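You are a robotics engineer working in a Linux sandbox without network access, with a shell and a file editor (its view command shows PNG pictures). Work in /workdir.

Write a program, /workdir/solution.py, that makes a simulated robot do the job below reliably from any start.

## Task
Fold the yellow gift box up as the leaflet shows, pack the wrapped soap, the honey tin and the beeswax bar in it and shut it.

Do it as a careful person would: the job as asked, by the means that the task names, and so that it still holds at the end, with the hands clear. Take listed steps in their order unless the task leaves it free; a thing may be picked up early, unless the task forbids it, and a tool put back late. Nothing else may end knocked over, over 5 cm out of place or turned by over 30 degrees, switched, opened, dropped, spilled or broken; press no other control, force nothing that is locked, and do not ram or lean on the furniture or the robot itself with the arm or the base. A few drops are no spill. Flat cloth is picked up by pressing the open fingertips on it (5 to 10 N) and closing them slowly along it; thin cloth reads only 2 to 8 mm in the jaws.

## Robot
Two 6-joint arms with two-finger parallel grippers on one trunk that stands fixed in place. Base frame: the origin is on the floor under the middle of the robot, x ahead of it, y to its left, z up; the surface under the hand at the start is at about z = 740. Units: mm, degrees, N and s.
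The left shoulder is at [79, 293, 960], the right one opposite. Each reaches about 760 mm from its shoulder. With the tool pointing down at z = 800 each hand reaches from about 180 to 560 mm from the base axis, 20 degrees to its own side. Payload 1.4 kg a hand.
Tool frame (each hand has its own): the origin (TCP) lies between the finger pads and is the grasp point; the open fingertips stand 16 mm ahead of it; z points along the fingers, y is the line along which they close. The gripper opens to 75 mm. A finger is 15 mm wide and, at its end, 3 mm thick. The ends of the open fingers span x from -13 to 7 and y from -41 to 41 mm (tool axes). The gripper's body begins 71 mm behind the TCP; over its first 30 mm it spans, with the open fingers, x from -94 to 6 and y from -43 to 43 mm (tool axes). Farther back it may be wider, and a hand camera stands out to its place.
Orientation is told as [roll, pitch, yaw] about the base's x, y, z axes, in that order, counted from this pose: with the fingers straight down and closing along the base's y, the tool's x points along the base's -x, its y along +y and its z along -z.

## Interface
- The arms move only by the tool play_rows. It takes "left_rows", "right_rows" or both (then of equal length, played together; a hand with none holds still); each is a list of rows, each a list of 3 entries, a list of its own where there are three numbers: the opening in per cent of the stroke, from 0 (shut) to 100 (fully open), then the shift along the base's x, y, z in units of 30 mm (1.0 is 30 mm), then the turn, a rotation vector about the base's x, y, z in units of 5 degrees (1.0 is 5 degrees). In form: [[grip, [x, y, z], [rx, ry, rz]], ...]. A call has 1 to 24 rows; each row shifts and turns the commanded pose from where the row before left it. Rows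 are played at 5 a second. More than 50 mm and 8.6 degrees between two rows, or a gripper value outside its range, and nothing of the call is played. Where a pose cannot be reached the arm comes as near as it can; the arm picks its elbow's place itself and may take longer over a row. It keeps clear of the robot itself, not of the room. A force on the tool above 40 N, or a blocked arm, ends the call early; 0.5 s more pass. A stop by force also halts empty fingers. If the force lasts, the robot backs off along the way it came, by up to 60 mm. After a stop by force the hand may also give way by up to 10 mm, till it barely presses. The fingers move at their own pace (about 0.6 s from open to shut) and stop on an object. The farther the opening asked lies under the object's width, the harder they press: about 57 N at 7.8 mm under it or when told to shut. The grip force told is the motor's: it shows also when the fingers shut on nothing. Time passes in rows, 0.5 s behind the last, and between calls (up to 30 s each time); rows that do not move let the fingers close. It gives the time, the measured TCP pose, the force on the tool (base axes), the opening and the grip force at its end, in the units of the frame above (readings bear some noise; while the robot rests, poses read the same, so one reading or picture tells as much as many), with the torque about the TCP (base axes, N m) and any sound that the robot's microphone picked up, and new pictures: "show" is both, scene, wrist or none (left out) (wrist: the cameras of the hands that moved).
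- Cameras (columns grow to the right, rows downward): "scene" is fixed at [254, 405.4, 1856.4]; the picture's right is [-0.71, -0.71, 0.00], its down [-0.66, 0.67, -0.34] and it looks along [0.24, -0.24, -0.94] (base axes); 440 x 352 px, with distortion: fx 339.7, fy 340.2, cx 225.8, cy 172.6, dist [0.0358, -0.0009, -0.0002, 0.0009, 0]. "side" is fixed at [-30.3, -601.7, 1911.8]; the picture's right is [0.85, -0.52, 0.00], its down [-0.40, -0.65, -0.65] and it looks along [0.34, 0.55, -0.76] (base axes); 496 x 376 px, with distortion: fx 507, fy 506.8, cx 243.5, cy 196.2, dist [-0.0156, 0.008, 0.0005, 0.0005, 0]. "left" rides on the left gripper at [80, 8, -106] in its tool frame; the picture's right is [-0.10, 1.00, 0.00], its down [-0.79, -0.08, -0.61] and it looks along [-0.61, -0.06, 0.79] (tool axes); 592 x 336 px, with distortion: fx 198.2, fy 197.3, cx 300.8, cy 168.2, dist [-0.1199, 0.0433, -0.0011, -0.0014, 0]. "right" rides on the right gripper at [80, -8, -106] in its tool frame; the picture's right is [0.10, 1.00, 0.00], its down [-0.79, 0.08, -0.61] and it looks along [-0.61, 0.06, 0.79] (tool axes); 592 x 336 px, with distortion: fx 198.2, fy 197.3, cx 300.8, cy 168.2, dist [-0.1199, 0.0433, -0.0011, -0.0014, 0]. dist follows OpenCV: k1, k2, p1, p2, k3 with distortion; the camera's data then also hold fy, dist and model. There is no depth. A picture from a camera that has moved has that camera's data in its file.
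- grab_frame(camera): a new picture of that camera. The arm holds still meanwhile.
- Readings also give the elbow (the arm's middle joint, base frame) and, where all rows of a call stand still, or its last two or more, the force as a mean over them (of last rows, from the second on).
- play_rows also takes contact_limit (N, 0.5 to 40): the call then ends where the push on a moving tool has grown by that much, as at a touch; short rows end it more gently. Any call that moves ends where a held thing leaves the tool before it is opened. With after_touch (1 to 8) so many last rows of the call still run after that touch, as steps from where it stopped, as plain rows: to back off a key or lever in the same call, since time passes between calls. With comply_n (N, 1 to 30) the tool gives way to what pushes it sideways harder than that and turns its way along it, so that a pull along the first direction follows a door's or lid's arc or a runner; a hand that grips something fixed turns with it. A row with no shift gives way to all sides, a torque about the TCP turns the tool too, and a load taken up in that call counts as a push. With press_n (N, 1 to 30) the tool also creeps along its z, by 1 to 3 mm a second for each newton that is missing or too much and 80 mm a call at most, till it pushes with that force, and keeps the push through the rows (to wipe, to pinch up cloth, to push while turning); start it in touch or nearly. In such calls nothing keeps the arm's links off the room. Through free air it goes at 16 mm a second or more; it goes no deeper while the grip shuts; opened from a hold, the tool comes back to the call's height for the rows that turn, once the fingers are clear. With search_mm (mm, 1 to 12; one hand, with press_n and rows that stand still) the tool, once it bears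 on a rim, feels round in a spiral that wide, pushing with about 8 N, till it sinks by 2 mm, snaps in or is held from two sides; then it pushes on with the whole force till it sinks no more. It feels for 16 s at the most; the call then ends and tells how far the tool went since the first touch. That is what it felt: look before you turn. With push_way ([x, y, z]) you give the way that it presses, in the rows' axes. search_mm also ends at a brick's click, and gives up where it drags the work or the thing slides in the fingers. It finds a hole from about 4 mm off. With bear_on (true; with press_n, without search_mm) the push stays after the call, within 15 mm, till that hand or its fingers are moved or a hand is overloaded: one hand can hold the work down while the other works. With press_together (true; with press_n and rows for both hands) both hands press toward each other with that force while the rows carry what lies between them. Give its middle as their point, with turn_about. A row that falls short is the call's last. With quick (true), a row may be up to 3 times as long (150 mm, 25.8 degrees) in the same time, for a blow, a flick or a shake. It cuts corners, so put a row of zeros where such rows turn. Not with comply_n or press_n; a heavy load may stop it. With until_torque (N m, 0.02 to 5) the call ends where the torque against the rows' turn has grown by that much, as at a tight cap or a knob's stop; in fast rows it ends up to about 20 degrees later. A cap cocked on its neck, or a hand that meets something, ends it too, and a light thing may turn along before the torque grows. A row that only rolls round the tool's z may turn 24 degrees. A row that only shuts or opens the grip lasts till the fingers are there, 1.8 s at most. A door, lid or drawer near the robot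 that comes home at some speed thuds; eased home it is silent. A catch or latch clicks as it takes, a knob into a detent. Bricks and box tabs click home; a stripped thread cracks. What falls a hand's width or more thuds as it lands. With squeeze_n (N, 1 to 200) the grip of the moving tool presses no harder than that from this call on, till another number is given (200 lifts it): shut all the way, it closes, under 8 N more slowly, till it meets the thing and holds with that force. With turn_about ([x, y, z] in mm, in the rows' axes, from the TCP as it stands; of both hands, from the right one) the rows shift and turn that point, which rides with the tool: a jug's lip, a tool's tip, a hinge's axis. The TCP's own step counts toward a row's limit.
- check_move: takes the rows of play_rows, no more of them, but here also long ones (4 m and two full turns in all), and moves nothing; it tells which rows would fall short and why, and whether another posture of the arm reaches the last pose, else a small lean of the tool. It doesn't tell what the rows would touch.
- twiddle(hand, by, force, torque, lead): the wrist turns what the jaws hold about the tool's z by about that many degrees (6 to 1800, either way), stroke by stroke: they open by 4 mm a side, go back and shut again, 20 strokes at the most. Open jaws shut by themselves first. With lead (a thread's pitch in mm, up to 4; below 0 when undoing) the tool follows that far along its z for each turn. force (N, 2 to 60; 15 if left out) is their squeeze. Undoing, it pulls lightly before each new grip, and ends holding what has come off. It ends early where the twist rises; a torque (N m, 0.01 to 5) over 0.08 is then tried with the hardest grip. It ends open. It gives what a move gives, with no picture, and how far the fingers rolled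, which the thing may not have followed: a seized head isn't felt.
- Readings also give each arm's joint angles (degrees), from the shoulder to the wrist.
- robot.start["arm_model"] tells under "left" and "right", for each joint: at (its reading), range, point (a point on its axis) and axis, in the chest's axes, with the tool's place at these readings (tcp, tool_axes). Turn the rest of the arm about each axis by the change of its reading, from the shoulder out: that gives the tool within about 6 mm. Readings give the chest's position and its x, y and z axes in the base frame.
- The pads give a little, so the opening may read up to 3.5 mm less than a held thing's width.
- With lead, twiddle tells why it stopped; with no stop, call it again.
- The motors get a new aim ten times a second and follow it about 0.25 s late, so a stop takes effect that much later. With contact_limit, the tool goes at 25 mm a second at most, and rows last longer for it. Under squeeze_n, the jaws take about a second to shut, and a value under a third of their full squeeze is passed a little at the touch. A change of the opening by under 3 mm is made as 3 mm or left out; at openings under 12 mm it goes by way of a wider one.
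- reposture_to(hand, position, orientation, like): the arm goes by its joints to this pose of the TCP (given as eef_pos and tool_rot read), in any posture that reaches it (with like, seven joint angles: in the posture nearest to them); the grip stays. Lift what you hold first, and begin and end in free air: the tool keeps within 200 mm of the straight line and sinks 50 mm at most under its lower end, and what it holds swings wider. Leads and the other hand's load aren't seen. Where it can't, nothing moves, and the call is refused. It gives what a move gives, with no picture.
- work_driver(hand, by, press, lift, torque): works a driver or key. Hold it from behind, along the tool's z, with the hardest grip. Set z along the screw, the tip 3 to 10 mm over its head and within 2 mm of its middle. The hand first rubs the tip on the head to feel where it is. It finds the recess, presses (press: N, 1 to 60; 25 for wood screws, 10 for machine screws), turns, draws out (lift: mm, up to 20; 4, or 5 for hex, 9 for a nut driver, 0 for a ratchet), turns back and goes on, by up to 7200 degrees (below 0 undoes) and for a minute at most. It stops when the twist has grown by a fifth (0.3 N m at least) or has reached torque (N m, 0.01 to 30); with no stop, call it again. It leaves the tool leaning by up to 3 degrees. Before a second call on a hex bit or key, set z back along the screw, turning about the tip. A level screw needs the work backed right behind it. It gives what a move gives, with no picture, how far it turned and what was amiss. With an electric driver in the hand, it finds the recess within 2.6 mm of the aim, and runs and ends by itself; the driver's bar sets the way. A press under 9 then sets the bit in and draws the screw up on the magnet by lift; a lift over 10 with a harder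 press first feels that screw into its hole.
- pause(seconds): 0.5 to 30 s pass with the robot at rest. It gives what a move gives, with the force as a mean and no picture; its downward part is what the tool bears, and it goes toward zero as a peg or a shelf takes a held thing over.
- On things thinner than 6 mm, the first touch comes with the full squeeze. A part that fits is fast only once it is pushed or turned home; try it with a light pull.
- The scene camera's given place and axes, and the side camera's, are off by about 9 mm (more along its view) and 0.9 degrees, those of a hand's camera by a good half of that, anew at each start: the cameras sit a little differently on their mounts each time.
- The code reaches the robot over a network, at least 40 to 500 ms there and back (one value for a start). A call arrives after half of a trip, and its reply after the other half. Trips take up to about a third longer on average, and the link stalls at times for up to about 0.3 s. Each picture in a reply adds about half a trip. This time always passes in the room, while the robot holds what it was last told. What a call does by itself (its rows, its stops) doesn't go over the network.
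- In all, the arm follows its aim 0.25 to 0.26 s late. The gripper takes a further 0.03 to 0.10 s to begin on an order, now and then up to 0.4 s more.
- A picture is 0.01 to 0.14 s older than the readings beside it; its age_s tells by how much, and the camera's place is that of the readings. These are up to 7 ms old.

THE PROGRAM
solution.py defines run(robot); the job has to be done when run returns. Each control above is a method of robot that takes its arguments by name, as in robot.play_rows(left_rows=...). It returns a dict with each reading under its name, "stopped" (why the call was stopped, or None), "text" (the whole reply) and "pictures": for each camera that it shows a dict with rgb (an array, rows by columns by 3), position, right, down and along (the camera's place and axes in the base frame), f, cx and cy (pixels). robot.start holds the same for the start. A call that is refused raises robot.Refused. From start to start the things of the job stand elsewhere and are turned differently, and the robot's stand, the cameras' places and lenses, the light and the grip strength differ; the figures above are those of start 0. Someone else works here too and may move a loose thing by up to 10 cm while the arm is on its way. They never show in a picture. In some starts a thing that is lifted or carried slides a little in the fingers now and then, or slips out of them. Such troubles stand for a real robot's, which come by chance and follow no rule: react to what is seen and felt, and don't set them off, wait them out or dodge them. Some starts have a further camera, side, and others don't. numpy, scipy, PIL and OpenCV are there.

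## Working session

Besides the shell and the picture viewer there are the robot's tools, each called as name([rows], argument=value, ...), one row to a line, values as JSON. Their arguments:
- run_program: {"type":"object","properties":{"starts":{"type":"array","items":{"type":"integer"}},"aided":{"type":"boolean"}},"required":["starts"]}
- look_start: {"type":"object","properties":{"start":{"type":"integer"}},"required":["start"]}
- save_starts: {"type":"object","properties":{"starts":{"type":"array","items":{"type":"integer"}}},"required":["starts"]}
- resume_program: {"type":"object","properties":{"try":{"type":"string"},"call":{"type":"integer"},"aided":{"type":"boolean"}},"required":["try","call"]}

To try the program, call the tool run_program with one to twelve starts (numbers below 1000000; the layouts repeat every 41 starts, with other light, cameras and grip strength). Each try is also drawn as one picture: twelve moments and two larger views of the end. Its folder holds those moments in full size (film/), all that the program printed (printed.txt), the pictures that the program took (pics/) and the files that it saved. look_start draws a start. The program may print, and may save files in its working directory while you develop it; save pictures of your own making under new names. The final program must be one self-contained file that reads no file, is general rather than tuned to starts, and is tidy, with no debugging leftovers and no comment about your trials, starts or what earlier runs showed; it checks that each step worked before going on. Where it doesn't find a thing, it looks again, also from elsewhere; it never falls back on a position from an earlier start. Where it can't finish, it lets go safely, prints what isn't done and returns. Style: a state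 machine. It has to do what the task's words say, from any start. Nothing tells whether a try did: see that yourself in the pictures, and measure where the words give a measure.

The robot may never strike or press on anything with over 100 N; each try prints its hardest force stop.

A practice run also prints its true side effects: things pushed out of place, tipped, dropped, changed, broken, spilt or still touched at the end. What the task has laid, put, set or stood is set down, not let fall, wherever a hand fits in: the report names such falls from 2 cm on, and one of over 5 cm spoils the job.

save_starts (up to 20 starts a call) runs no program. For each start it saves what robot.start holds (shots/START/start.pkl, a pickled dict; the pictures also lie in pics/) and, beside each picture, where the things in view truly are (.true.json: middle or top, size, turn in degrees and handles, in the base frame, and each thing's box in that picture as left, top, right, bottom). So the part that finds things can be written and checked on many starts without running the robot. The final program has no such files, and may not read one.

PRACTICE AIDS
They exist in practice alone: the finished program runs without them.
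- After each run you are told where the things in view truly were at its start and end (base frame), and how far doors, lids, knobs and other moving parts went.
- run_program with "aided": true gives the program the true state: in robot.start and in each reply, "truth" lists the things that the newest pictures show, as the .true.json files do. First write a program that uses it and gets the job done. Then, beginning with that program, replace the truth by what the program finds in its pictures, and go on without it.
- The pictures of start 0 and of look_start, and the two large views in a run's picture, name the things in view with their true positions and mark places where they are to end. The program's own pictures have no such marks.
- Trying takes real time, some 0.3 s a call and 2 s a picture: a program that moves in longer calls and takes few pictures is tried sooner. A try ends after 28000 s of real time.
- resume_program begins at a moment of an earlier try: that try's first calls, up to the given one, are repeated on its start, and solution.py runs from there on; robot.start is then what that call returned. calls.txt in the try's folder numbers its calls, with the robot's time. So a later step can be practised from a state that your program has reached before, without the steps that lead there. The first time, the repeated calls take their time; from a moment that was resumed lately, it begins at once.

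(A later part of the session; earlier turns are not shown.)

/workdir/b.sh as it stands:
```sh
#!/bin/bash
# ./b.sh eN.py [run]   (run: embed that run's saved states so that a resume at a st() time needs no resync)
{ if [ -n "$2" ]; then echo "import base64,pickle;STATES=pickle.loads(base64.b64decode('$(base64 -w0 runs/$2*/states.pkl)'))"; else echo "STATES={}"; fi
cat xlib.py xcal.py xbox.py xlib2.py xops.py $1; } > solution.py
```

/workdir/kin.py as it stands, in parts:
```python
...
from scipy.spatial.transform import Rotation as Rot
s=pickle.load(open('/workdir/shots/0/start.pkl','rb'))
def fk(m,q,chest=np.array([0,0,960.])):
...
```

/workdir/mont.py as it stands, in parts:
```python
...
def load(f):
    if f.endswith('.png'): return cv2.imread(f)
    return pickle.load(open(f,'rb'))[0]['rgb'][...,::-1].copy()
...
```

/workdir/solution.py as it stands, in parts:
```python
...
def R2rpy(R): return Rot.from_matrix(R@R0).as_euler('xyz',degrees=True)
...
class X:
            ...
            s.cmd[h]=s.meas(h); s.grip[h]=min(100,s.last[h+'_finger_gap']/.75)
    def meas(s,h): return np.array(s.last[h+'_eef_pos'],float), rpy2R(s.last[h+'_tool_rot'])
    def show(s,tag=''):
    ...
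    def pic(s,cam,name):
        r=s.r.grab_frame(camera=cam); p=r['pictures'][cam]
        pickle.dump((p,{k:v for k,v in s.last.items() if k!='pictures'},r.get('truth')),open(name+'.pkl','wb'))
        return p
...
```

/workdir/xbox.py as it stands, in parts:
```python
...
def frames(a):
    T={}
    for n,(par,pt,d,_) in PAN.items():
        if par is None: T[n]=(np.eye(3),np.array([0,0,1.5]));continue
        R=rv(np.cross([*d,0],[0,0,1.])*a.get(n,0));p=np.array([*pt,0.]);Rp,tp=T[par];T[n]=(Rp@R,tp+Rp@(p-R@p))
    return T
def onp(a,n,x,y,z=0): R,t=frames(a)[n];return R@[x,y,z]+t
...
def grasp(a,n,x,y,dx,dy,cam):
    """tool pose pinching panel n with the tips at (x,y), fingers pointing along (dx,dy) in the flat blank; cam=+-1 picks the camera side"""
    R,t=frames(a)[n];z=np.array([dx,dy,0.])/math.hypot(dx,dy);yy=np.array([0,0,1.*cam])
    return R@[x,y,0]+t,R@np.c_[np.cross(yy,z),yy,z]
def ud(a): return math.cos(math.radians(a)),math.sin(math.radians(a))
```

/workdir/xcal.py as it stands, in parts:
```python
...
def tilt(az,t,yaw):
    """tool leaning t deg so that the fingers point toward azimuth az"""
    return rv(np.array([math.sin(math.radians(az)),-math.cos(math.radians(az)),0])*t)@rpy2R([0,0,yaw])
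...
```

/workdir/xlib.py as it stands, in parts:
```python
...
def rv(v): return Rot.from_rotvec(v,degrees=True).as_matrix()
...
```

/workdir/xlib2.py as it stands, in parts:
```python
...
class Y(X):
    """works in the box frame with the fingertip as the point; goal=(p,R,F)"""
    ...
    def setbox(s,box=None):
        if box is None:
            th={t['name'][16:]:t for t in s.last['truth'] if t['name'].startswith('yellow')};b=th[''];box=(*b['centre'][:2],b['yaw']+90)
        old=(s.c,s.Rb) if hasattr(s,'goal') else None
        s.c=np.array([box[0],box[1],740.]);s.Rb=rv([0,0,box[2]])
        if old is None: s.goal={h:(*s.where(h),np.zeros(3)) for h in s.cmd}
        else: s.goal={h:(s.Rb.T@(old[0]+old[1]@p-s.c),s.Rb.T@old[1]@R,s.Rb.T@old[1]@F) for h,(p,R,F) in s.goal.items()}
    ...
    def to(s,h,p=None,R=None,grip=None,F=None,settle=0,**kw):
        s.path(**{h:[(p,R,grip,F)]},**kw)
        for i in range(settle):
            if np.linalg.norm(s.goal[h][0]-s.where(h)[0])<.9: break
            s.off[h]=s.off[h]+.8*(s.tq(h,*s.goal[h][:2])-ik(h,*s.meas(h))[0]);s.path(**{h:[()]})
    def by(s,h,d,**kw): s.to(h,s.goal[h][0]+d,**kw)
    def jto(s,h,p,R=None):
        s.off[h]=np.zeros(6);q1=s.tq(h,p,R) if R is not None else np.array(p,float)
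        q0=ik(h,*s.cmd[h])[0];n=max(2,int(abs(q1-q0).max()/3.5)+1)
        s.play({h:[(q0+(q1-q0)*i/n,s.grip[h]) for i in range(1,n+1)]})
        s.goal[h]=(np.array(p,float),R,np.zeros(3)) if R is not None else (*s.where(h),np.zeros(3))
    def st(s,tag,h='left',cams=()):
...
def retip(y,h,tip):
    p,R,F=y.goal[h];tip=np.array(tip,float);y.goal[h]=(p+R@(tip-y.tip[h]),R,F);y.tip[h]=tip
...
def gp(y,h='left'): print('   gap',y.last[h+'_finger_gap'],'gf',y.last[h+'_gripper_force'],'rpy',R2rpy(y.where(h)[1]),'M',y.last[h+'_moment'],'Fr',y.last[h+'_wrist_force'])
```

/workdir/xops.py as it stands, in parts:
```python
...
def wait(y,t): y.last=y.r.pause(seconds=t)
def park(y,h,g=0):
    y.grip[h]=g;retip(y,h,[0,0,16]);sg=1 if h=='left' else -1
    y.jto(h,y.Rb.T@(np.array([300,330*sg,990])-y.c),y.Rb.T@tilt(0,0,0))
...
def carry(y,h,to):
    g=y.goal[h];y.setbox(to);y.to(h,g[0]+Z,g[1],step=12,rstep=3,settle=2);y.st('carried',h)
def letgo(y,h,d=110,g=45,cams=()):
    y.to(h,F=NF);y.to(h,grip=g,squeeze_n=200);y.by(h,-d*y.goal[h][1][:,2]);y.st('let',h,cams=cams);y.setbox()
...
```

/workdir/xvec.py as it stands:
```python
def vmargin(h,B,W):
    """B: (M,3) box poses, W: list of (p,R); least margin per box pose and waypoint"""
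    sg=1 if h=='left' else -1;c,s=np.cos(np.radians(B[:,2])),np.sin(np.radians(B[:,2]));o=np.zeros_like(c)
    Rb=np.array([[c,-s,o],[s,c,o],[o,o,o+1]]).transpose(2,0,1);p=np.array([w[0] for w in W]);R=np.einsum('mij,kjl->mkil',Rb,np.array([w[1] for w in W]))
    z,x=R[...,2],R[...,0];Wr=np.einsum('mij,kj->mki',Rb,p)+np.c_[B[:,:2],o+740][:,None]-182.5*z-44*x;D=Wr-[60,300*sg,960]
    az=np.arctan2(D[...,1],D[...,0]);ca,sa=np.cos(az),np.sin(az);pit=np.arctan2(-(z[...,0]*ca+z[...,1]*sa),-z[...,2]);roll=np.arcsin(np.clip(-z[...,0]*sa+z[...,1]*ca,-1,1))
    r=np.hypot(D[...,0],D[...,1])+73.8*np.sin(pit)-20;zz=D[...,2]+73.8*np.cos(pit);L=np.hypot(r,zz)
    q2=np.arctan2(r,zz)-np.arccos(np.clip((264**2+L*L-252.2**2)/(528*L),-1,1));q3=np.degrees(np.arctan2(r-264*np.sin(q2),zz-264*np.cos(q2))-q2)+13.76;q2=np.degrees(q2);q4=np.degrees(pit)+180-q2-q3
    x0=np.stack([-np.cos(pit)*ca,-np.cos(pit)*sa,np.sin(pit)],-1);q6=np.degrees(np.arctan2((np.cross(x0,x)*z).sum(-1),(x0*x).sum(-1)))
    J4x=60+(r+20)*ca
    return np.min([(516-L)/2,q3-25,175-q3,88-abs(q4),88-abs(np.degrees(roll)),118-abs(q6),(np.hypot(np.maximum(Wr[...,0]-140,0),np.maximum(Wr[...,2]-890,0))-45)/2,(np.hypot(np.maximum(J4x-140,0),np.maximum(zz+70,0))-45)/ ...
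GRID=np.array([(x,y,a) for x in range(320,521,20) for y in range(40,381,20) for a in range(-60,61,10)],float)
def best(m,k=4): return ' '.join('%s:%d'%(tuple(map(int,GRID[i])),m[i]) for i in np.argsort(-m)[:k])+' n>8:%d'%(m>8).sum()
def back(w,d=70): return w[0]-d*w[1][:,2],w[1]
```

```bash
cd /workdir
cat > c30.py <<'E'
exec(open('xlib.py').read()+open('xcal.py').read()+open('xbox.py').read()+open('xvec.py').read())
BX={'F':89,'B':89,'LO':90,'RO':90,'LT':82,'RT':82,'LI':98,'RI':98,'LFe':90,'RFe':90,'LBe':90,'RBe':90,'Lid':-11}
HS={1:'left',-1:'right'};SN={1:'L',-1:'R'}
path=[(-11,0),(-8,30),(-3,60),(5,90),(20,110),(35,113),(52,113),(62,108)]
def tk(s,L,T,ga,flat):
    # flat=+1: camera toward the tuck's tip
    return grasp({**BX,'Lid':L,'Tk':T},'Tk',224+(28 if flat>0 else 16),s*53,*ud(-s*(90-ga)),s*flat)
for s in(-1,1):
  for flat in(1,-1):
    for ga in(-15,0,10,20,30):
        W=[tk(s,L,T,ga,flat) for L,T in path]
        m=vmargin(HS[s],GRID,W+[back(W[0]),back(W[-1],40)]);i=np.argmax(m.min(1))
        print(HS[s],flat,ga,best(m.min(1),3),m[i].round(), '| hold only',(m[:,[0,-2]].min(1)>8).sum())
def wing(s,de,psi,gap=62):
    out=[]
    for yy,n in((120,-25),(120,0),(105,30),(77,42),(35,42)):
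        p,R=grasp(BX,'Lid',175,s*yy,*ud(-s*(90+de)),s);Rl=frames(BX)['Lid'][0]
        R=rv(Rl[:,0]*psi*s)@R
        out.append((p+Rl[:,2]*n-R@[0,s*(gap/2+2),0],R))
    return out
for s in(-1,1):
    for de in(15,30,45):
        m=vmargin(HS[s],GRID,wing(s,de,0)).min(1);print('wing',HS[s],de,best(m))
E
python3 c30.py; tail -3 runs/045_start0/calls.txt
```

```text
right 1 -15 (480, 180, 10):-24 (400, 240, 20):-25 (500, 180, 10):-25 n>8:0 [-25.  -9.   9.  30.  10.  -2. -13. -16. -15. -25.] | hold only 0
right 1 0 (520, 240, 20):-49 (320, 140, 20):-49 (440, 80, 10):-49 n>8:0 [-50. -41.  -6.   7.   7.   8.   3.  -1. -50.  -3.] | hold only 0
right 1 10 (360, 140, 20):-37 (420, 80, 10):-40 (420, 180, 20):-43 n>8:0 [-14. -25. -37. -34.   5.   8.  11.  12. -37.   9.] | hold only 0
right 1 20 (440, 80, 0):-39 (400, 160, 10):-40 (380, 140, 10):-41 n>8:0 [-23. -29. -40. -30.  11.  18.  25.  27. -38.  23.] | hold only 0
right 1 30 (480, 80, -10):-39 (320, 200, 10):-40 (460, 80, -10):-41 n>8:0 [-24. -31. -39. -39.  17.  27.  37.  40. -37.  37.] | hold only 0
right -1 -15 (380, 260, 20):-24 (460, 200, 10):-25 (380, 240, 20):-26 n>8:0 [-21.  17.  35.  22.   0. -10. -21. -24. -24. -21.] | hold only 1293
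right -1 0 (520, 260, -60):-51 (320, 180, -60):-51 (520, 240, -60):-51 n>8:0 [  4.   6.   4. -13. -22. -29. -46. -51.  -2. -51.] | hold only 1032
right -1 10 (320, 380, -60):-37 (320, 360, -60):-37 (320, 340, -60):-37 n>8:0 [ -8.  -7.  -8. -12. -22. -22. -33. -37. -16. -35.] | hold only 237
right -1 20 (320, 380, -60):-26 (320, 360, -60):-26 (320, 340, -60):-26 n>8:0 [-22. -22. -20. -10. -12. -17. -23. -27. -22. -24.] | hold only 1
right -1 30 (380, 380, -60):-24 (360, 380, -60):-24 (400, 380, -60):-25 n>8:0 [ -8.  -3.   8.   9.  -0. -12. -22. -24. -22. -22.] | hold only 0
left 1 -15 (340, 180, -10):-54 (360, 280, 10):-54 (340, 220, 0):-54 n>8:0 [-23. -12. -12. -37. -49. -55. -54. -50. -42. -54.] | hold only 50
left 1 0 (520, 360, 50):-49 (480, 140, 20):-49 (480, 120, 20):-49 n>8:0 [-50. -41.  -6.  10.   7.   1.  -8. -12. -50. -14.] | hold only 0
left 1 10 (320, 300, 30):-43 (320, 280, 30):-44 (320, 320, 40):-44 n>8:0 [-44. -43. -38. -28. -15. -12. -27. -33. -39. -37.] | hold only 0
left 1 20 (520, 80, 20):-45 (520, 60, 20):-46 (500, 60, 20):-47 n>8:0 [-31. -37. -42. -44.  11.  17.  24.  26. -46.  23.] | hold only 0
left 1 30 (520, 60, 30):-50 (520, 80, 30):-51 (520, 100, 30):-53 n>8:0 [-37. -40. -49.   0.  18.  29.  40.  44. -50.  41.] | hold only 0
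left -1 -15 (340, 280, 20):-40 (360, 300, 20):-41 (340, 240, 10):-41 n>8:0 [-17. -40. -40. -12. -23. -23. -23. -22. -34. -21.] | hold only 590
left -1 0 (320, 180, 0):-50 (320, 240, 10):-50 (320, 240, 20):-50 n>8:0 [-50. -41. -26. -16.  -9.  -4.   0.   2. -50.  -2.] | hold only 68
left -1 10 (320, 300, 40):-54 (320, 260, 30):-54 (320, 340, 50):-54 n>8:0 [-53. -41. -26.  -9. -10. -17. -22. -22. -54. -22.] | hold only 0
left -1 20 (480, 40, 30):-55 (520, 120, 40):-55 (500, 40, 30):-55 n>8:0 [-31. -39. -36.   8. -38. -55. -56. -52. -49. -47.] | hold only 0
left -1 30 (520, 40, 30):-58 (500, 40, 30):-59 (520, 60, 30):-62 n>8:0 [-37. -48. -56. -16. -58. -50. -43. -41. -52. -36.] | hold only 0
wing right 15 (380, 40, 10):-1 (320, 80, 20):-3 (360, 40, 10):-4 (320, 100, 20):-4 n>8:0
wing right 30 (360, 40, 10):9 (340, 40, 10):7 (380, 60, 10):5 (320, 40, 10):5 n>8:1
wing right 45 (360, 40, 10):10 (340, 40, 10):10 (320, 40, 10):8 (360, 60, 10):8 n>8:4
wing left 15 (320, 200, 30):13 (320, 160, 20):13 (360, 260, 40):12 (340, 200, 30):12 n>8:51
wing left 30 (320, 200, 30):27 (320, 160, 20):25 (360, 260, 40):24 (320, 120, 10):23 n>8:190
wing left 45 (320, 260, 40):27 (320, 220, 30):26 (320, 180, 20):25 (340, 280, 40):24 n>8:283
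273 505.9 s play_rows
274 506.0 s grab_frame
275 506.3 s grab_frame
```

```bash
cd /workdir && sed -i 's/    return np.min(\[(516-L)/    global WHY\n    WHY=np.array([(516-L)/; s|(np.hypot(np.maximum(J4x-140,0),np.maximum(zz+70,0))-45)/2\],0)|(np.hypot(np.maximum(J4x-140,0),np.maximum(zz+70,0))-45)/2]);return WHY.min(0)|' xvec.py && cat >> xvec.py <<'E'
def why(i): return ' '.join('%s%d'%(['L','q3','q3','q4','q5','q6','pl','pl'][k],WHY[k,i,j]) for j,k in enumerate(WHY[:,i].argmin(0)))
def gi(x,y,a): return int(np.argmin(np.abs(GRID-[x,y,a]).sum(1)))
def amap(m,t=8):
    for yy in range(380,39,-40): print('  y%3d'%yy,' '.join('%9s'%('%d..%d'%(a.min(),a.max()) if len(a) else '-') for x in range(320,521,40) for a in[GRID[(GRID[:,0]==x)&(GRID[:,1]==yy)&(m>t),2]]))
E
cat > c30.py <<'E'
exec(open('xlib.py').read()+open('xcal.py').read()+open('xbox.py').read()+open('xvec.py').read())
BX={'F':89,'B':89,'LO':90,'RO':90,'LT':82,'RT':82,'LI':98,'RI':98,'LFe':90,'RFe':90,'LBe':90,'RBe':90,'Lid':-11}
HS={1:'left',-1:'right'};SN={1:'L',-1:'R'}
def wing(s,de,cam,gap=62):
    out=[]
    for yy,n in((120,-25),(120,0),(105,30),(77,42),(35,42)):
        p,R=grasp(BX,'Lid',170,s*yy,*ud(-s*(90+de)),s*cam);Rl=frames(BX)['Lid'][0]
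        out.append((p+Rl[:,2]*n-R@[0,s*cam*(gap/2+2),0],R))
    return out
for s in(-1,1):
  for cam in(1,-1):
    for de in(25,50):
        m=vmargin(HS[s],GRID,wing(s,de,cam)).min(1);print('wing',HS[s],cam,de,best(m,2),why(gi(420,160,0)))
        if (m>8).sum()>150: amap(m)
for s in(-1,1):
  for cam in(1,-1):
    for t in(0,25,50):
        G=lambda L,T:grasp({**BX,'Lid':L,'Tk':T},'Tk',240,s*35,*ud(180+s*t),cam)
        M=vmargin(HS[s],GRID,[G(-11,0),back(G(-11,0),70),G(-11,45),G(-5,95)]);print('top',HS[s],cam,t,best(M.min(1),2),'hold',(M[:,:2].min(1)>8).sum(),why(gi(420,160,0)))
s=-1
for s in(-1,1):
  W=[grasp({**BX,'Lid':L,'Tk':T},'Tk',252,s*53,*ud(-s*(90-ga)),s) for L,T,ga in((10,55,-20),(12,85,-20),(22,105,0),(35,113,15),(52,113,20),(62,108,20))]
  m=vmargin(HS[s],GRID,W).min(1);print('steer',HS[s],best(m),why(gi(420,160,0)));amap(m,4)
E
python3 c30.py
```

```text
wing right 1 25 (360, 40, 10):7 (380, 40, 10):5 n>8:0 q6-12 q6-14 q6-19 q6-26 q6-32
wing right 1 50 (340, 40, 10):10 (360, 40, 10):9 n>8:4 q30 q60 q6-4 q6-8 q6-13
wing right -1 25 (520, 160, -40):57 (320, 300, -20):57 n>8:1136 L14 L26 q528 q530 L32
  y380  -60..-10  -60..-20  -60..-30  -50..-50         -         -
  y340    -60..0  -60..-10  -60..-20  -60..-30  -60..-40         -
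  y300    -60..0    -60..0  -60..-10  -60..-20  -60..-30  -60..-40
  y260   -60..10    -60..0    -60..0  -60..-10  -60..-20  -60..-30
  y220   -60..10    -60..0    -60..0  -60..-10  -60..-10  -60..-20
  y180   -60..10    -60..0    -60..0  -60..-10  -60..-10  -60..-20
  y140   -60..10   -60..10    -60..0  -60..-10  -60..-10  -60..-20
  y100   -40..10   -50..10    -60..0  -60..-10  -60..-10  -60..-20
  y 60   -30..10   -40..10    -60..0  -60..-10  -60..-10  -60..-20
wing right -1 50 (360, 140, -30):60 (480, 60, -50):60 n>8:706 L-19 q3-11 q30 q3-9 q3-11
  y380         -         -         -         -         -         -
  y340  -60..-40         -         -         -         -         -
  y300  -60..-20  -60..-40  -60..-50         -         -         -
  y260  -60..-10  -60..-20  -60..-30  -60..-50         -         -
  y220    -60..0  -60..-10  -60..-20  -60..-30  -60..-50         -
  y180    -60..0  -60..-10  -60..-10  -60..-20  -60..-40  -60..-50
  y140    -60..0    -60..0  -60..-10  -60..-20  -60..-30  -60..-40
  y100   -60..10    -60..0  -60..-10  -60..-20  -60..-20  -60..-30
  y 60   -60..10    -60..0  -60..-10  -60..-10  -60..-20  -60..-30
wing left 1 25 (320, 200, 30):23 (320, 160, 20):22 n>8:151 q4-27 q4-29 q4-9 q40 q410
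  y380         -         -    50..50    50..50    50..50         -
  y340         -         -    50..50    50..50         -         -
  y300         -    40..40    40..40    40..40    40..40         -
  y260    30..30    30..40    30..40    30..30         -         -
  y220    20..30    30..40    30..30    30..30         -         -
  y180    20..30    20..30    20..20    20..20         -         -
  y140    10..20    10..20    20..20         -         -         -
  y100     0..10    10..10    10..10    10..10         -         -
  y 60      0..0      0..0         -         -         -         -
wing left 1 50 (320, 280, 40):26 (340, 280, 40):25 n>8:301 q4-18 q4-9 q42 q49 q415
  y380    50..60    50..60    50..60    50..50    50..50    50..50
  y340    40..60    40..60    40..50    40..50         -         -
  y300    30..60    30..50    30..50    40..40    40..40    40..40
  y260    20..50    20..40    30..40    30..40    30..30         -
  y220    10..40    20..40    20..30    30..30    30..30    30..30
  y180    10..30    10..30    20..20    20..20         -         -
  y140     0..20    10..20    10..20    20..20    20..20         -
  y100     0..10     0..10    10..10    10..10         -         -
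  y 60    -10..0      0..0      0..0         -         -         -
wing left -1 25 (520, 80, 50):38 (520, 60, 50):38 n>8:693 q4-31 q4-32 q4-15 q4-4 q47
  y380         -    60..60    60..60    50..60    50..60    50..60
  y340         -    60..60    50..60    50..60    50..60    50..60
  y300    60..60    50..60    40..60    40..60    40..60    40..60
  y260    50..60    40..60    40..60    40..60    40..60    40..60
  y220    40..50    30..60    30..60    30..60    30..60    30..60
  y180    30..50    20..50    20..60    20..60    30..60    30..60
  y140    20..40    10..50    20..50    20..60    20..60    30..60
  y100    10..40    10..40    10..50    10..60    20..60    20..60
  y 60     0..30     0..40    10..50    10..60    20..60    20..60
wing left -1 50 (500, 40, 50):56 (520, 40, 50):56 n>8:852 q4-18 q4-12 q40 q46 q411
  y380    50..60    50..60    50..60    50..60    50..60    60..60
  y340    40..60    40..60    40..60    50..60    50..60    50..60
  y300    30..60    30..60    40..60    40..60    40..60    50..60
  y260    20..60    20..60    30..60    30..60    40..60    40..60
  y220    10..60    20..60    20..60    30..60    30..60    40..60
  y180    10..60    10..60    20..60    20..60    30..60    40..60
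  y140     0..60    10..60    10..60    20..60    30..60    30..60
  y100     0..60     0..60    10..60    20..60    20..60    30..60
  y 60   -10..60     0..60    10..60    10..60    20..60    30..60
top right 1 0 (320, 40, -20):-25 (320, 60, -20):-27 n>8:0 hold 0 L-88 L-106 L-20 q523
top right 1 25 (420, 40, -40):12 (440, 40, -40):11 n>8:14 hold 223 L-53 L-63 L21 q420
top right 1 50 (520, 140, -50):29 (460, 200, -40):29 n>8:309 hold 792 L-12 L-15 L54 q412
top right -1 0 (360, 60, -10):-28 (380, 40, -10):-28 n>8:0 hold 0 L-61 L-80 q6-16 q420
top right -1 25 (360, 80, 0):-6 (420, 40, -10):-6 n>8:0 hold 0 L-24 L-34 q6-5 q412
top right -1 50 (380, 80, 10):3 (380, 100, 10):3 n>8:0 hold 3 q6-17 q6-8 q6-3 q414
top left 1 0 (320, 300, -60):-11 (320, 360, -50):-12 n>8:0 hold 0 q4-24 q4-30 q619 q3-223
top left 1 25 (460, 40, 20):-6 (500, 120, 30):-6 n>8:0 hold 7 q4-7 q4-29 q629 q4-13
top left 1 50 (520, 120, 20):4 (480, 40, 10):4 n>8:0 hold 173 q40 q4-32 q533 q40
top left -1 0 (320, 280, 60):-5 (320, 240, 50):-6 n>8:0 hold 0 q4-23 L-32 q649 q4-10
top left -1 25 (480, 60, 50):15 (520, 120, 60):14 n>8:42 hold 324 q4-21 q4-28 q638 q3-223
top left -1 50 (520, 40, 60):11 (500, 40, 60):9 n>8:3 hold 680 q4-8 q4-33 q626 q4-14
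steer right (380, 240, 20):14 (440, 160, 10):14 (460, 180, 10):14 (340, 220, 20):14 n>8:195 q610 q48 q420 q524 q532 q535
  y380     0..10      0..0    -10..0  -10..-10         -         -
  y340     0..20     0..10   -10..10    -10..0  -10..-10         -
  y300     0..20   -10..20   -10..10    -10..0    -10..0  -20..-10
  y260   -10..30   -10..20   -10..10   -10..10    -20..0  -20..-10
  y220    10..30     0..20   -10..20   -20..10   -20..10    -20..0
  y180    20..20    10..20     0..20   -20..10   -20..10    -20..0
  y140         -    20..20    10..20   -10..10   -20..10    -30..0
  y100         -         -    10..10     0..10   -10..10    -30..0
  y 60         -         -         -    10..10      0..0    -20..0
steer left (520, 40, 10):6 (520, 60, 10):5 (520, 80, 10):5 (520, 100, 10):3 n>8:0 q56 q4-29 q4-44 q4-16 q62 q60
  y380         -         -         -         -         -         -
  y340         -         -         -         -         -         -
  y300         -         -         -         -         -         -
  y260         -         -         -         -         -         -
  y220         -         -         -         -         -         -
  y180         -         -         -         -         -         -
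  y140         -         -         -         -         -         -
  y100         -         -         -         -         -         -
  y 60         -         -         -         -         -    10..10
```

```bash
cd /workdir && cat >> xops.py <<'E'
BX={'F':89,'B':89,'Lid':-11}
def thing(y,n): return [t for t in y.tr0 if t['name']==n][0]
def pack(y,n,w,H,to,yaw=None):
    h='right';t=thing(y,n);c=y.Rb.T@(np.array(t['centre'],float)-y.c);a=(t['yaw'] if yaw is None else yaw)%180-math.degrees(math.atan2(y.Rb[1,0],y.Rb[0,0]))
    R=rv([0,0,a])@tilt(0,30,0);u=rv([0,0,a])[:,0];p=c+8*u;p[2]=8+7;y.grip[h]=(w+18)/.75;retip(y,h,[0,0,16])
    y.jto(h,p+100*Z,R);y.to(h,p+30*Z,settle=2);y.to(h,p);y.to(h,grip=0,squeeze_n=15);y.st('grip',h);gp(y,h);g=y.last['right_finger_gap']
    y.by(h,120*Z);R=tilt(0,30,0);p=np.array([to[0]+8,to[1],to[2]+7.])
    y.jto(h,[p[0],p[1],135],R);y.to(h,[p[0],p[1],90],settle=2);y.to(h,p+Z);y.st('set',h);y.to(h,grip=(g+9)/.75,squeeze_n=200);y.by(h,120*Z);y.st('out',h)
def wallhold(y,s,N=6):
    y.setbox();h=HS[s];y.grip[h]=45;retip(y,h,[0,0,16]);R=tilt(0,52,0);p=np.array([-5,s*85,58.])
    y.jto(h,p-90*R[:,2]+10*Z,R);y.to(h,p-55*R[:,2]+10*Z,settle=2);y.to(h,p+8*Z);y.to(h,p);y.to(h,grip=0,squeeze_n=40);y.st('wall',h);gp(y,h)
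    return p,R
def wing(y,s,de=20,gap=62,end=14):
    h=HS[s];y.grip[h]=gap/.75;retip(y,h,[0,-s*(gap/2+2),16]);n=frames(BX)['Lid'][0][:,2]
    R=grasp(BX,'Lid',172,0,*ud(-s*(90+de)),-s)[1];P=lambda yy,d:onp(BX,'Lid',172,s*yy,d)
    y.jto(h,P(190,-25)+30*Z,R);y.to(h,P(170,-22),settle=1);y.to(h,P(117,-22))
    for yy,d in((117,0),(111,22),(97,37),(77,43),(55,43),(38,43)): y.to(h,P(yy,d));y.st('w',h)
    retip(y,h,[0,0,16]);y.to(h,P(38,end/2-1),grip=end/.75,step=8);y.st('clamp',h);gp(y,h);wait(y,4);y.st('clamp',h)
    y.to(h,P(38,12),grip=60);y.to(h,P(110,12));y.to(h,P(180,0));y.st('wing',h)
def tuck1(y):
    h='right';y.grip[h]=60;retip(y,h,[0,0,16]);G=lambda L,T:grasp({**BX,'Lid':L,'Tk':T},'Tk',224+18,-50,*ud(90+22),1)
    p,R=G(-11,0);y.jto(h,p-80*R[:,2],R);y.to(h,p-45*R[:,2],settle=1);y.to(h,p);y.to(h,grip=0,squeeze_n=40);y.st('tk',h);gp(y,h)
    y.path(right=[G(L,T) for L,T in((-9,30),(-6,60),(-3,85),(0,100))]);wait(y,4);y.st('tk100',h)
    y.path(right=[G(0,T) for T in(80,60)]);letgo(y,h,70,40)
def steer(y):
    h='right';y.grip[h]=55;retip(y,h,[0,0,16]);G=lambda L,T,ga:grasp({**BX,'Lid':L,'Tk':T},'Tk',252,-53,*ud(90-ga),-1)
    p=G(-4,55,-20)[0];R=G(8,58,-20)[1];y.jto(h,p-70*R[:,2],R);y.to(h,p-45*R[:,2],settle=1);y.to(h,p);y.to(h,grip=0,squeeze_n=40);y.st('tk',h);gp(y,h)
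    letgo(y,'left',100);y.by('left',[0,60,60])
    for L,T,ga in((12,85,-15),(22,100,0),(35,110,12),(46,114,18),(54,114,20),(63,108,20)): y.to(h,*G(L,T,ga),F=-.5*Z);y.st('steer',h)
def shut(y):
    h='left';y.grip[h]=0;retip(y,h,[0,0,16]);R=tilt(0,35,0);P=lambda L,d=-4:onp({**BX,'Lid':L},'Lid',205,25,d)
    y.jto(h,P(60,-60),R);y.to(h,P(60,-15),settle=1);y.to(h,P(63));y.st('touch',h)
    y.to('right',grip=14,squeeze_n=200,F=NF);y.st('open','right');y.by('right',-70*y.goal['right'][1][:,2]);y.st('away','right')
    for L in(72,81,90): y.to(h,P(L),F=-2*Z);y.st('press',h)
    y.to(h,F=-8*Z);wait(y,6);y.st('pressed',h);y.to(h,F=NF);y.by(h,80*Z);y.st('free',h);wait(y,10);y.st('free',h)
E
cat > e26.py <<'E'
def run(robot):
    y=Y(robot);y.tr0=robot.grab_frame(camera='scene')['truth']+robot.grab_frame(camera='side')['truth']
    pack(y,'wrapped soap',48,17,(4,-21,3));pack(y,'beeswax bar',34,16,(4,29,3));pack(y,'honey tin',56,18,(4,-14,20),60)
    p,R=wallhold(y,-1);carry(y,'right',(420,150,33));y.to('right',p,F=-6*Z)
    wing(y,1);y.to('right',F=NF);carry(y,'right',(460,170,-12));letgo(y,'right',100)
    park(y,'left');p,R=wallhold(y,1);y.to('left',F=-6*Z);y.by('right',[0,-150,80])
    wing(y,-1);tuck1(y);steer(y);shut(y)
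    park(y,'left');y.st('end',cams=['left','scene'])
E
./b.sh e26.py 045
```

```text
(no output)
```

resume_program(try="045_start0", call=273, aided=true)

```text
start 0: the program crashed; ended at 519 s after 8 calls; force stops 0; side effects: walnut soap is still touched; picture: runs/046_start0/film.png
truly, at the start (base frame, mm): yellow gift box middle [371.0, 201.0, 741.0], turned -100.0 degrees; wrapped soap middle [510.0, -228.0, 756.0], turned -108.0 degrees; yellow gift box inside top [375.0, 200.0, 743.0], turned -100.0 degrees; honey tin middle [338.0, -181.0, 757.0], turned -105.0 degrees; beeswax bar middle [425.0, -204.0, 756.0], turned -101.0 degrees; goods board middle [425.0, -204.0, 744.0], turned -105.0 degrees; yellow gift box front wall middle [284.0, 216.0, 741.0], turned to 0.0 degrees (shut 90.0, open 0.0); yellow gift box back wall middle [458.0, 186.0, 741.0], turned to -0.0 degrees (shut 90.0, open 0.0); yellow gift box right outer wall middle [349.0, 78.0, 741.0], turned to -0.0 degrees (shut 90.0, open 0.0); yellow gift box right front ear middle [267.0, 110.0, 741.0], turned to -0.0 degrees (shut 90.0, open 0.0); yellow gift box right back ear middle [437.0, 80.0, 741.0], turned to 0.0 degrees (shut 90.0, open 0.0); yellow gift box left front ear middle [304.0, 322.0, 741.0], turned to -0.0 degrees (shut 90.0, open 0.0); yellow gift box left outer wall middle [392.0, 324.0, 741.0], turned to -0.0 degrees (shut 90.0, open 0.0); yellow gift box right wall top middle [342.0, 39.0, 741.0], turned to 0.0 degrees (shut 90.0, open 0.0); yellow gift box left back ear middle [474.0, 292.0, 741.0], turned to 0.0 degrees (shut 90.0, open 0.0); yellow gift box left wall top middle [399.0, 363.0, 741.0], turned to 0.0 degrees (shut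 90.0, open 0.0)
truly, at the end (base frame, mm): yellow gift box middle [432.0, 167.0, 741.0], turned -80.0 degrees; wrapped soap middle [512.0, -229.0, 867.0], turned -108.0 degrees; yellow gift box inside top [436.0, 168.0, 743.0], turned -80.0 degrees; honey tin middle [338.0, -181.0, 757.0], turned -105.0 degrees; beeswax bar middle [425.0, -204.0, 756.0], turned -101.0 degrees; goods board middle [425.0, -204.0, 744.0], turned -105.0 degrees; yellow gift box left lid wing middle [476.0, 280.0, 862.0], turned to 1.1 degrees (shut 90.0, open 0.0); yellow gift box left wall top middle [417.0, 251.0, 815.0], turned to 81.2 degrees (shut 90.0, open 0.0); yellow gift box tuck flap middle [512.0, 181.0, 944.0], turned to -0.0 degrees (shut 90.0, open 0.0); yellow gift box left outer wall middle [417.0, 254.0, 778.0], turned to 89.7 degrees (shut 90.0, open 0.0); yellow gift box left inner wall middle [418.0, 247.0, 780.0], turned to 98.2 degrees (shut 90.0, open 0.0); yellow gift box left back ear middle [446.0, 256.0, 777.0], turned to 89.5 degrees (shut 90.0, open 0.0); yellow gift box lid middle [495.0, 178.0, 863.0], turned to -11.2 degrees (shut 90.0, open 0.0); yellow gift box front wall middle [381.0, 158.0, 778.0], turned to 89.0 degrees (shut 90.0, open 0.0); yellow gift box right lid wing middle [510.0, 75.0, 863.0], turned to 6.3 degrees (shut 90.0, open 0.0); yellow gift box right wall top middle [447.0, 83.0, 815.0], turned to 81.5 degrees (shut 90.0, open 0.0)
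truly, parts that move: yellow gift box front wall turns from 90 (shut) to 0 (open) degrees: 0 at the start, 0 to 89.5 on the way, 89 at the end; yellow gift box back wall turns from 90 (shut) to 0 (open) degrees: -0 at the start, -0 to 88.9 on the way, 88.9 at the end; yellow gift box right outer wall turns from 90 (shut) to 0 (open) degrees: -0 at the start, -0 to 90.3 on the way, 89.7 at the end; yellow gift box right front ear turns from 90 (shut) to 0 (open) degrees: -0 at the start, -0 to 89.9 on the way, 89.5 at the end; yellow gift box right back ear turns from 90 (shut) to 0 (open) degrees: 0 at the start, 0 to 89.9 on the way, 89.5 at the end; yellow gift box left front ear turns from 90 (shut) to 0 (open) degrees: -0 at the start, -12.6 to 140.1 on the way, 89.5 at the end; yellow gift box left outer wall turns from 90 (shut) to 0 (open) degrees: -0 at the start, -2 to 90.3 on the way, 89.7 at the end; yellow gift box right wall top turns from 90 (shut) to 0 (open) degrees: 0 at the start, 0 to 90.8 on the way, 81.5 at the end
restored
516.6_grip r [  11.8 -393.9   13.8] goal [  12.  -395.5   15. ] F [-0.  -0.  -0.2] F=89.0 LBe=89.5 LFe=89.5 LI=98.2 LO=89.7 LT=81.2 LW=1.1 Lid=-11.2 RO=89.7 (432, 167, 741, 10, 0)
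   gap 47.7 gf 15.1 rpy [  0.1 -30.3  62.2] M [-0.06, 0.11, 0.02] Fr [1.2, -0.6, 0.8]
Traceback (most recent call last):
  File "solution.py", line 473, in run
    pack(y,'wrapped soap',48,17,(4,-21,3));pack(y,'beeswax bar',34,16,(4,29,3));pack(y,'honey tin',56,18,(4,-14,20),60)
    ~~~~^^^^^^^^^^^^^^^^^^^^^^^^^^^^^^^^^^
  File "solution.py", line 443, in pack
    y.jto(h,[p[0],p[1],135],R);y.to(h,[p[0],p[1],90],settle=2);y.to(h,p+Z);y.st('set',h);y.to(h,grip=(g+9)/.75,squeeze_n=200);y.by(h,120*Z);y.st('out',h)
    ~~~~~^^^^^^^^^^^^^^^^^^^^^
  File "solution.py", line 237, in jto
    s.off[h]=np.zeros(6);q1=s.tq(h,p,R) if R is not None else np.array(p,float)
                            ~~~~^^^^^^^
  File "solution.py", line 200, in tq
    if m<0 or ik(h,*fk(h,q))[1]<0: raise RuntimeError('UNREACH %s %s %s'%(h,p,q))
                                   ^^^^^^^^^^^^^^^^^^^^^^^^^^^^^^^^^^^^^^^^^^^^^^
RuntimeError: UNREACH right [np.float64(12.0), np.float64(-21.0), 135] [ 53.3  71.5  13.8  70.2 109.8  33.5]
```

```bash
cd /workdir && sed -E 's/ (LBe|LFe|RBe|RFe|LI|RI|LO|RO|LT|RT)=[-0-9.]+//g' runs/046_start0/printed.txt | cut -c1-200
```

```text
restored
516.6_grip r [  11.8 -393.9   13.8] goal [  12.  -395.5   15. ] F [-0.  -0.  -0.2] F=89.0 LW=1.1 Lid=-11.2 (432, 167, 741, 10, 0)
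   gap 47.7 gf 15.1 rpy [  0.1 -30.3  62.2] M [-0.06, 0.11, 0.02] Fr [1.2, -0.6, 0.8]
Traceback (most recent call last):
  File "solution.py", line 473, in run
    pack(y,'wrapped soap',48,17,(4,-21,3));pack(y,'beeswax bar',34,16,(4,29,3));pack(y,'honey tin',56,18,(4,-14,20),60)
    ~~~~^^^^^^^^^^^^^^^^^^^^^^^^^^^^^^^^^^
  File "solution.py", line 443, in pack
    y.jto(h,[p[0],p[1],135],R);y.to(h,[p[0],p[1],90],settle=2);y.to(h,p+Z);y.st('set',h);y.to(h,grip=(g+9)/.75,squeeze_n=200);y.by(h,120*Z);y.st('out',h)
    ~~~~~^^^^^^^^^^^^^^^^^^^^^
  File "solution.py", line 237, in jto
    s.off[h]=np.zeros(6);q1=s.tq(h,p,R) if R is not None else np.array(p,float)
                            ~~~~^^^^^^^
  File "solution.py", line 200, in tq
    if m<0 or ik(h,*fk(h,q))[1]<0: raise RuntimeError('UNREACH %s %s %s'%(h,p,q))
                                   ^^^^^^^^^^^^^^^^^^^^^^^^^^^^^^^^^^^^^^^^^^^^^^
RuntimeError: UNREACH right [np.float64(12.0), np.float64(-21.0), 135] [ 53.3  71.5  13.8  70.2 109.8  33.5]
```

```bash
cd /workdir && cat > dry.py <<'E'
import sys,pickle
src=open('solution.py').read().replace("raise RuntimeError('UNREACH %s %s %s'%(h,p,q))","print('UNREACH',h,np.array(p,float),q)").replace("pickle.dump(","(")
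exec(src)
st=pickle.load(open('shots/0/start.pkl','rb'));import json
TR=json.load(open([f for f in __import__('glob').glob('shots/0/pics/*scene*.true.json')][0]))['things']
class Stub:
    def __init__(s): s.start={**st,'t':float(sys.argv[1]),'truth':TR}
    def rep(s):
        d={**s.start,'text':'','stopped':None,'pictures':{'left':0,'right':0,'scene':0,'side':0}}
        for h in('left','right'): d[h+'_eef_pos']=YY.cmd[h][0];d[h+'_tool_rot']=R2rpy(YY.cmd[h][1])
        return d
    def play_rows(s,**k):
        for h in('left','right'):
            for r in k.get(h+'_rows',[]):
                if np.linalg.norm(r[1])*30>50 or np.linalg.norm(r[2])*5>8.6: print('LONG ROW',h)
        return s.rep()
    def pause(s,**k): return s.rep()
    grab_frame=pause
oi=Y.__init__
def ni(s,*a):
    global YY;YY=s;oi(s,*a)
Y.__init__=ni;ob=Y.setbox;Y.setbox=lambda s,box=None:ob(s,box) if box is not None else None
Y.st=lambda s,tag,*a,**k:print('.',tag,end=' ');gp=lambda *a:0
run(Stub())
E
sed -i 's/y.by(h,120\*Z);R=tilt(0,30,0)/y.by(h,100*Z);R=tilt(0,30,0)/; s/y.jto(h,\[p\[0\],p\[1\],135\],R)/y.to(h,[-20,-170,120],R);y.to(h,[p[0]-8,p[1],110],R)/; s/squeeze_n=200);y.by(h,120\*Z);y.st(.out.,h)/squeeze_n=200);y.to(h,[p[0]-8,p[1],105]);y.to(h,[-20,-170,120]);y.st("out",h)/' xops.py
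cat > e26.py <<'E'
def run(robot):
    y=Y(robot);y.tr0=robot.grab_frame(camera='scene')['truth']+robot.grab_frame(camera='side')['truth']
    p,R=wallhold(y,-1);carry(y,'right',(420,100,10));letgo(y,'right',100);y.by('right',[0,-100,0])
    pack(y,'wrapped soap',48,17,(4,-21,3));pack(y,'beeswax bar',34,16,(4,29,3));pack(y,'honey tin',56,18,(4,-14,20),60)
    p,R=wallhold(y,-1);carry(y,'right',(420,150,33));y.to('right',p,F=-6*Z)
    wing(y,1);y.to('right',F=NF);carry(y,'right',(460,170,-12));letgo(y,'right',100)
    y.by('right',[0,-150,40]);y.by('left',[-100,0,60]);p,R=wallhold(y,1);y.to('left',F=-6*Z)
    wing(y,-1);tuck1(y);steer(y);shut(y)
    park(y,'left');y.st('end',cams=['left','scene'])
E
./b.sh e26.py 045; python3 dry.py 505.9 2>&1 | cut -c1-220 | head -70
```

```text
restored
TEXT ['']
TEXT ['']
TEXT ['']
TEXT ['']
TEXT ['']
. wall TEXT ['']
. carried TEXT ['']
TEXT ['']
TEXT ['']
. let TEXT ['']
TEXT ['']
TEXT ['']
TEXT ['']
TEXT ['']
TEXT ['']
. grip TEXT ['']
TEXT ['']
TEXT ['']
TEXT ['']
TEXT ['']
. set TEXT ['']
TEXT ['']
TEXT ['']
. out TEXT ['']
TEXT ['']
TEXT ['']
TEXT ['']
TEXT ['']
. grip TEXT ['']
TEXT ['']
TEXT ['']
TEXT ['']
TEXT ['']
. set TEXT ['']
TEXT ['']
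TEXT ['']
. out TEXT ['']
TEXT ['']
TEXT ['']
TEXT ['']
. grip TEXT ['']
TEXT ['']
TEXT ['']
TEXT ['']
TEXT ['']
. set TEXT ['']
TEXT ['']
TEXT ['']
. out TEXT ['']
TEXT ['']
TEXT ['']
TEXT ['']
TEXT ['']
. wall TEXT ['']
. carried TEXT ['']
TEXT ['']
TEXT ['']
TEXT ['']
TEXT ['']
TEXT ['']
. w TEXT ['']
. w TEXT ['']
. w TEXT ['']
. w TEXT ['']
. w TEXT ['']
. w TEXT ['']
. clamp . clamp TEXT ['']
TEXT ['']
TEXT ['']
```

```bash
cd /workdir && sed -i "s/'text':''/'text':'t:'/" dry.py && python3 dry.py 505.9 2>&1 | cut -c1-420 | head -50
```

```text
restored
. wall . carried . let . grip . set . out . grip . set . out . grip . set . out . wall . carried . w . w . w . w . w . w . clamp . clamp . wing . carried . let UNREACH left [-184.6  143.7  161. ] [ -49.    19.6  120.1   81.    25.6 -120.3]
UNREACH left [-201.3  143.7  171. ] [ -52.3   18.   120.5   86.4   27.9 -125. ]
UNREACH left [-218.   143.7  181. ] [ -55.7   16.4  120.8   91.5   30.6 -129.3]
. wall . w . w . w . w . w . w . clamp . clamp . wing . tk . tk100 . let . tk . let . steer . steer . steer . steer . steer . steer . touch . open . away . press . press . press . pressed . free . free . end 
```

```bash
cd /workdir && sed -i "s/y.by('left',\[-100,0,60\]);//" e26.py && ./b.sh e26.py 045 && python3 dry.py 505.9 2>&1 | grep -c UNREACH
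```

```text
0
```

resume_program(try="045_start0", call=273, aided=true)

```text
start 0: the program ran to its end; ended at 806 s after 168 calls; force stops 0; side effects: none; picture: runs/047_start0/film.png
truly, at the start (base frame, mm): yellow gift box middle [371.0, 201.0, 741.0], turned -100.0 degrees; wrapped soap middle [510.0, -228.0, 756.0], turned -108.0 degrees; yellow gift box inside top [375.0, 200.0, 743.0], turned -100.0 degrees; honey tin middle [338.0, -181.0, 757.0], turned -105.0 degrees; beeswax bar middle [425.0, -204.0, 756.0], turned -101.0 degrees; goods board middle [425.0, -204.0, 744.0], turned -105.0 degrees; yellow gift box front wall middle [284.0, 216.0, 741.0], turned to 0.0 degrees (shut 90.0, open 0.0); yellow gift box back wall middle [458.0, 186.0, 741.0], turned to -0.0 degrees (shut 90.0, open 0.0); yellow gift box right outer wall middle [349.0, 78.0, 741.0], turned to -0.0 degrees (shut 90.0, open 0.0); yellow gift box right front ear middle [267.0, 110.0, 741.0], turned to -0.0 degrees (shut 90.0, open 0.0); yellow gift box right back ear middle [437.0, 80.0, 741.0], turned to 0.0 degrees (shut 90.0, open 0.0); yellow gift box left front ear middle [304.0, 322.0, 741.0], turned to -0.0 degrees (shut 90.0, open 0.0); yellow gift box left outer wall middle [392.0, 324.0, 741.0], turned to -0.0 degrees (shut 90.0, open 0.0); yellow gift box right wall top middle [342.0, 39.0, 741.0], turned to 0.0 degrees (shut 90.0, open 0.0); yellow gift box left back ear middle [474.0, 292.0, 741.0], turned to 0.0 degrees (shut 90.0, open 0.0); yellow gift box left wall top middle [399.0, 363.0, 741.0], turned to 0.0 degrees (shut 90.0, open 0.0)
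truly, at the end (base frame, mm): yellow gift box middle [466.0, 180.0, 741.0], turned -98.0 degrees; wrapped soap middle [473.0, 157.0, 751.0], turned 172.0 degrees; yellow gift box inside top [470.0, 180.0, 743.0], turned -98.0 degrees; honey tin middle [473.0, 161.0, 769.0], turned -174.0 degrees; beeswax bar middle [417.0, -201.0, 765.0], turned -63.0 degrees; yellow gift box right wall top middle [454.0, 96.0, 815.0], turned to 79.7 degrees (shut 90.0, open 0.0); yellow gift box right lid wing middle [498.0, 71.0, 863.0], turned to 7.4 degrees (shut 90.0, open 0.0); yellow gift box right outer wall middle [453.0, 93.0, 778.0], turned to 89.7 degrees (shut 90.0, open 0.0); yellow gift box right inner wall middle [454.0, 100.0, 780.0], turned to 99.6 degrees (shut 90.0, open 0.0); yellow gift box front wall middle [415.0, 188.0, 778.0], turned to 89.4 degrees (shut 90.0, open 0.0); yellow gift box lid middle [516.0, 173.0, 864.0], turned to -0.7 degrees (shut 90.0, open 0.0); yellow gift box back wall middle [517.0, 173.0, 778.0], turned to 90.6 degrees (shut 90.0, open 0.0); yellow gift box tuck flap middle [516.0, 173.0, 947.0], turned to 0.3 degrees (shut 90.0, open 0.0); yellow gift box left wall top middle [478.0, 265.0, 815.0], turned to 81.4 degrees (shut 90.0, open 0.0); yellow gift box left inner wall middle [478.0, 261.0, 780.0], turned to 98.0 degrees (shut 90.0, open 0.0); yellow gift box left outer wall middle [479.0, 268.0, 778.0], turned to 89.7 degrees (shut 90.0, open 0.0)
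truly, parts that move: yellow gift box front wall turns from 90 (shut) to 0 (open) degrees: 0 at the start, 0 to 89.5 on the way, 89.4 at the end; yellow gift box back wall turns from 90 (shut) to 0 (open) degrees: -0 at the start, -0 to 91.1 on the way, 90.6 at the end; yellow gift box right outer wall turns from 90 (shut) to 0 (open) degrees: -0 at the start, -0 to 90.3 on the way, 89.7 at the end; yellow gift box right front ear turns from 90 (shut) to 0 (open) degrees: -0 at the start, -0 to 90 on the way, 89.5 at the end; yellow gift box right back ear turns from 90 (shut) to 0 (open) degrees: 0 at the start, 0 to 0 on the way, 0 at the end; yellow gift box left front ear turns from 90 (shut) to 0 (open) degrees: -0 at the start, -0 to -0 on the way, -0 at the end; yellow gift box left outer wall turns from 90 (shut) to 0 (open) degrees: -0 at the start, -0 to 90.3 on the way, 89.7 at the end; yellow gift box right wall top turns from 90 (shut) to 0 (open) degrees: 0 at the start, 0 to 81.7 on the way, 79.7 at the end
 [-0.4  1.1 -0.8] B=90.6 F=89.5 LT=81.4 LW=13.2 Lid=-0.7 RFe=89.5 RI=99.6 RO=89.7 RT=79.7 RW=7.4 (466, 180, 741, -8, 0)
766.2_steer r [-27.5 -53.5 110.1] goal [-27.5 -53.  118.8] F [ 0.1  1.2 -0.7] B=90.6 F=89.5 LT=81.4 LW=13.2 Lid=-0.7 RFe=89.5 RI=99.6 RO=89.7 RT=79.7 RW=7.4 (466, 180, 741, -8, 0)
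767.3_steer r [-32.8 -54.   99.8] goal [-32.8 -53.  107.2] F [ 0.4  2.4 -1.5] B=90.6 F=89.5 LT=81.4 LW=13.2 Lid=-0.7 RFe=89.5 RI=99.6 RO=89.7 RT=79.7 RW=7.4 (466, 180, 741, -8, 0)
768.2_steer r [-41.9 -54.1  88.3] goal [-39.8 -53.   93.7] F [0.4 1.6 0. ] B=90.6 F=89.5 LT=81.4 LW=13.2 Lid=-0.7 RFe=89.5 RI=99.6 RO=89.7 RT=79.7 RW=7.4 (466, 180, 741, -8, 0)
774.0_touch l [-16.8  25.2 115.9] goal [-16.2  25.  115.9] F [ 0.5 -0.1 -0.3] F=89.5 LI=98.0 LT=81.4 LW=13.2 Lid=-0.7 RFe=89.5 RI=99.6 RO=89.7 RT=79.7 RW=7.4 (466, 180, 741, -8, 0)
774.9_open r [-40.8 -53.   90.4] goal [-39.8 -53.   93.7] F [0.1 0.9 0.1] F=89.5 LI=98.0 LT=81.4 LW=13.2 Lid=-0.7 RFe=89.5 RI=99.6 RO=89.7 RT=79.7 RW=7.4 (466, 180, 741, -8, 0)
776.4_away r [ -33.4 -117.2  113.9] goal [ -35.6 -118.8  117.3] F [-0.1  0.7 -0.5] F=89.5 LI=98.0 LT=81.4 LW=13.2 Lid=-0.7 RFe=89.5 RI=99.6 RO=89.7 RT=79.7 RW=7.4 (466, 180, 741, -8, 0)
777.4_press l [-29.3  26.  100.5] goal [-21.8  25.  104.6] F [ 0.8 -0.1 -1.5] F=89.5 LI=98.0 LO=89.7 LT=81.4 LW=13.2 Lid=-0.7 RFe=89.5 RI=99.6 RO=89.7 RT=79.7 RW=7.4 (466, 180, 741, -8, 0)
778.2_press l [-32.6  26.6  87.5] goal [-25.6  25.   92.6] F [ 0.2 -0.1 -0.6] B=90.6 F=89.5 LI=98.0 LO=89.7 LT=81.4 Lid=-0.7 RFe=89.5 RI=99.6 RO=89.7 RT=79.7 RW=7.4 (466, 180, 741, -8, 0)
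779.2_press l [-36.   26.7  75.4] goal [-27.4  25.   80.1] F [ 0.9 -0.2 -1.5] B=90.6 F=89.5 LI=98.0 LO=89.7 LT=81.4 Lid=-0.7 RFe=89.5 RI=99.6 RO=89.7 RT=79.7 RW=7.4 (466, 180, 741, -8, 0)
787.2_pressed l [-43.7  26.7  67.6] goal [-27.4  25.   80.1] F [-0.9 -0.1 -3.5] B=90.6 F=89.4 LI=98.0 LO=89.7 LT=81.4 Lid=-0.7 RFe=89.5 RI=99.6 RO=89.7 RT=79.7 RW=7.4 (466, 180, 741, -8, 0)
790.2_free l [-28.8  26.2 155.7] goal [-27.4  25.  160.1] F [-2.9  0.   4. ] F=89.4 LI=98.0 LT=81.4 LW=13.2 Lid=-0.7 RFe=89.5 RI=99.6 RO=89.7 RT=79.7 RW=7.4 (466, 180, 741, -8, 0)
800.9_free l [-27.8  25.5 156.8] goal [-27.4  25.  160.1] F [-2.7  0.1  3.5] F=89.4 LI=98.0 LT=81.4 LW=13.2 Lid=-0.7 RFe=89.5 RI=99.6 RO=89.7 RT=79.7 RW=7.4 (466, 180, 741, -8, 0)
805.2_end l [-190.3  120.1  247.4] goal [-190.6  120.9  250. ] F [ 0.1 -0.   2.2] B=90.6 F=89.4 LI=98.0 LT=81.4 Lid=-0.7 RFe=89.5 RI=99.6 RO=89.7 RT=79.7 RW=7.4 (466, 180, 741, -8, 0)
```

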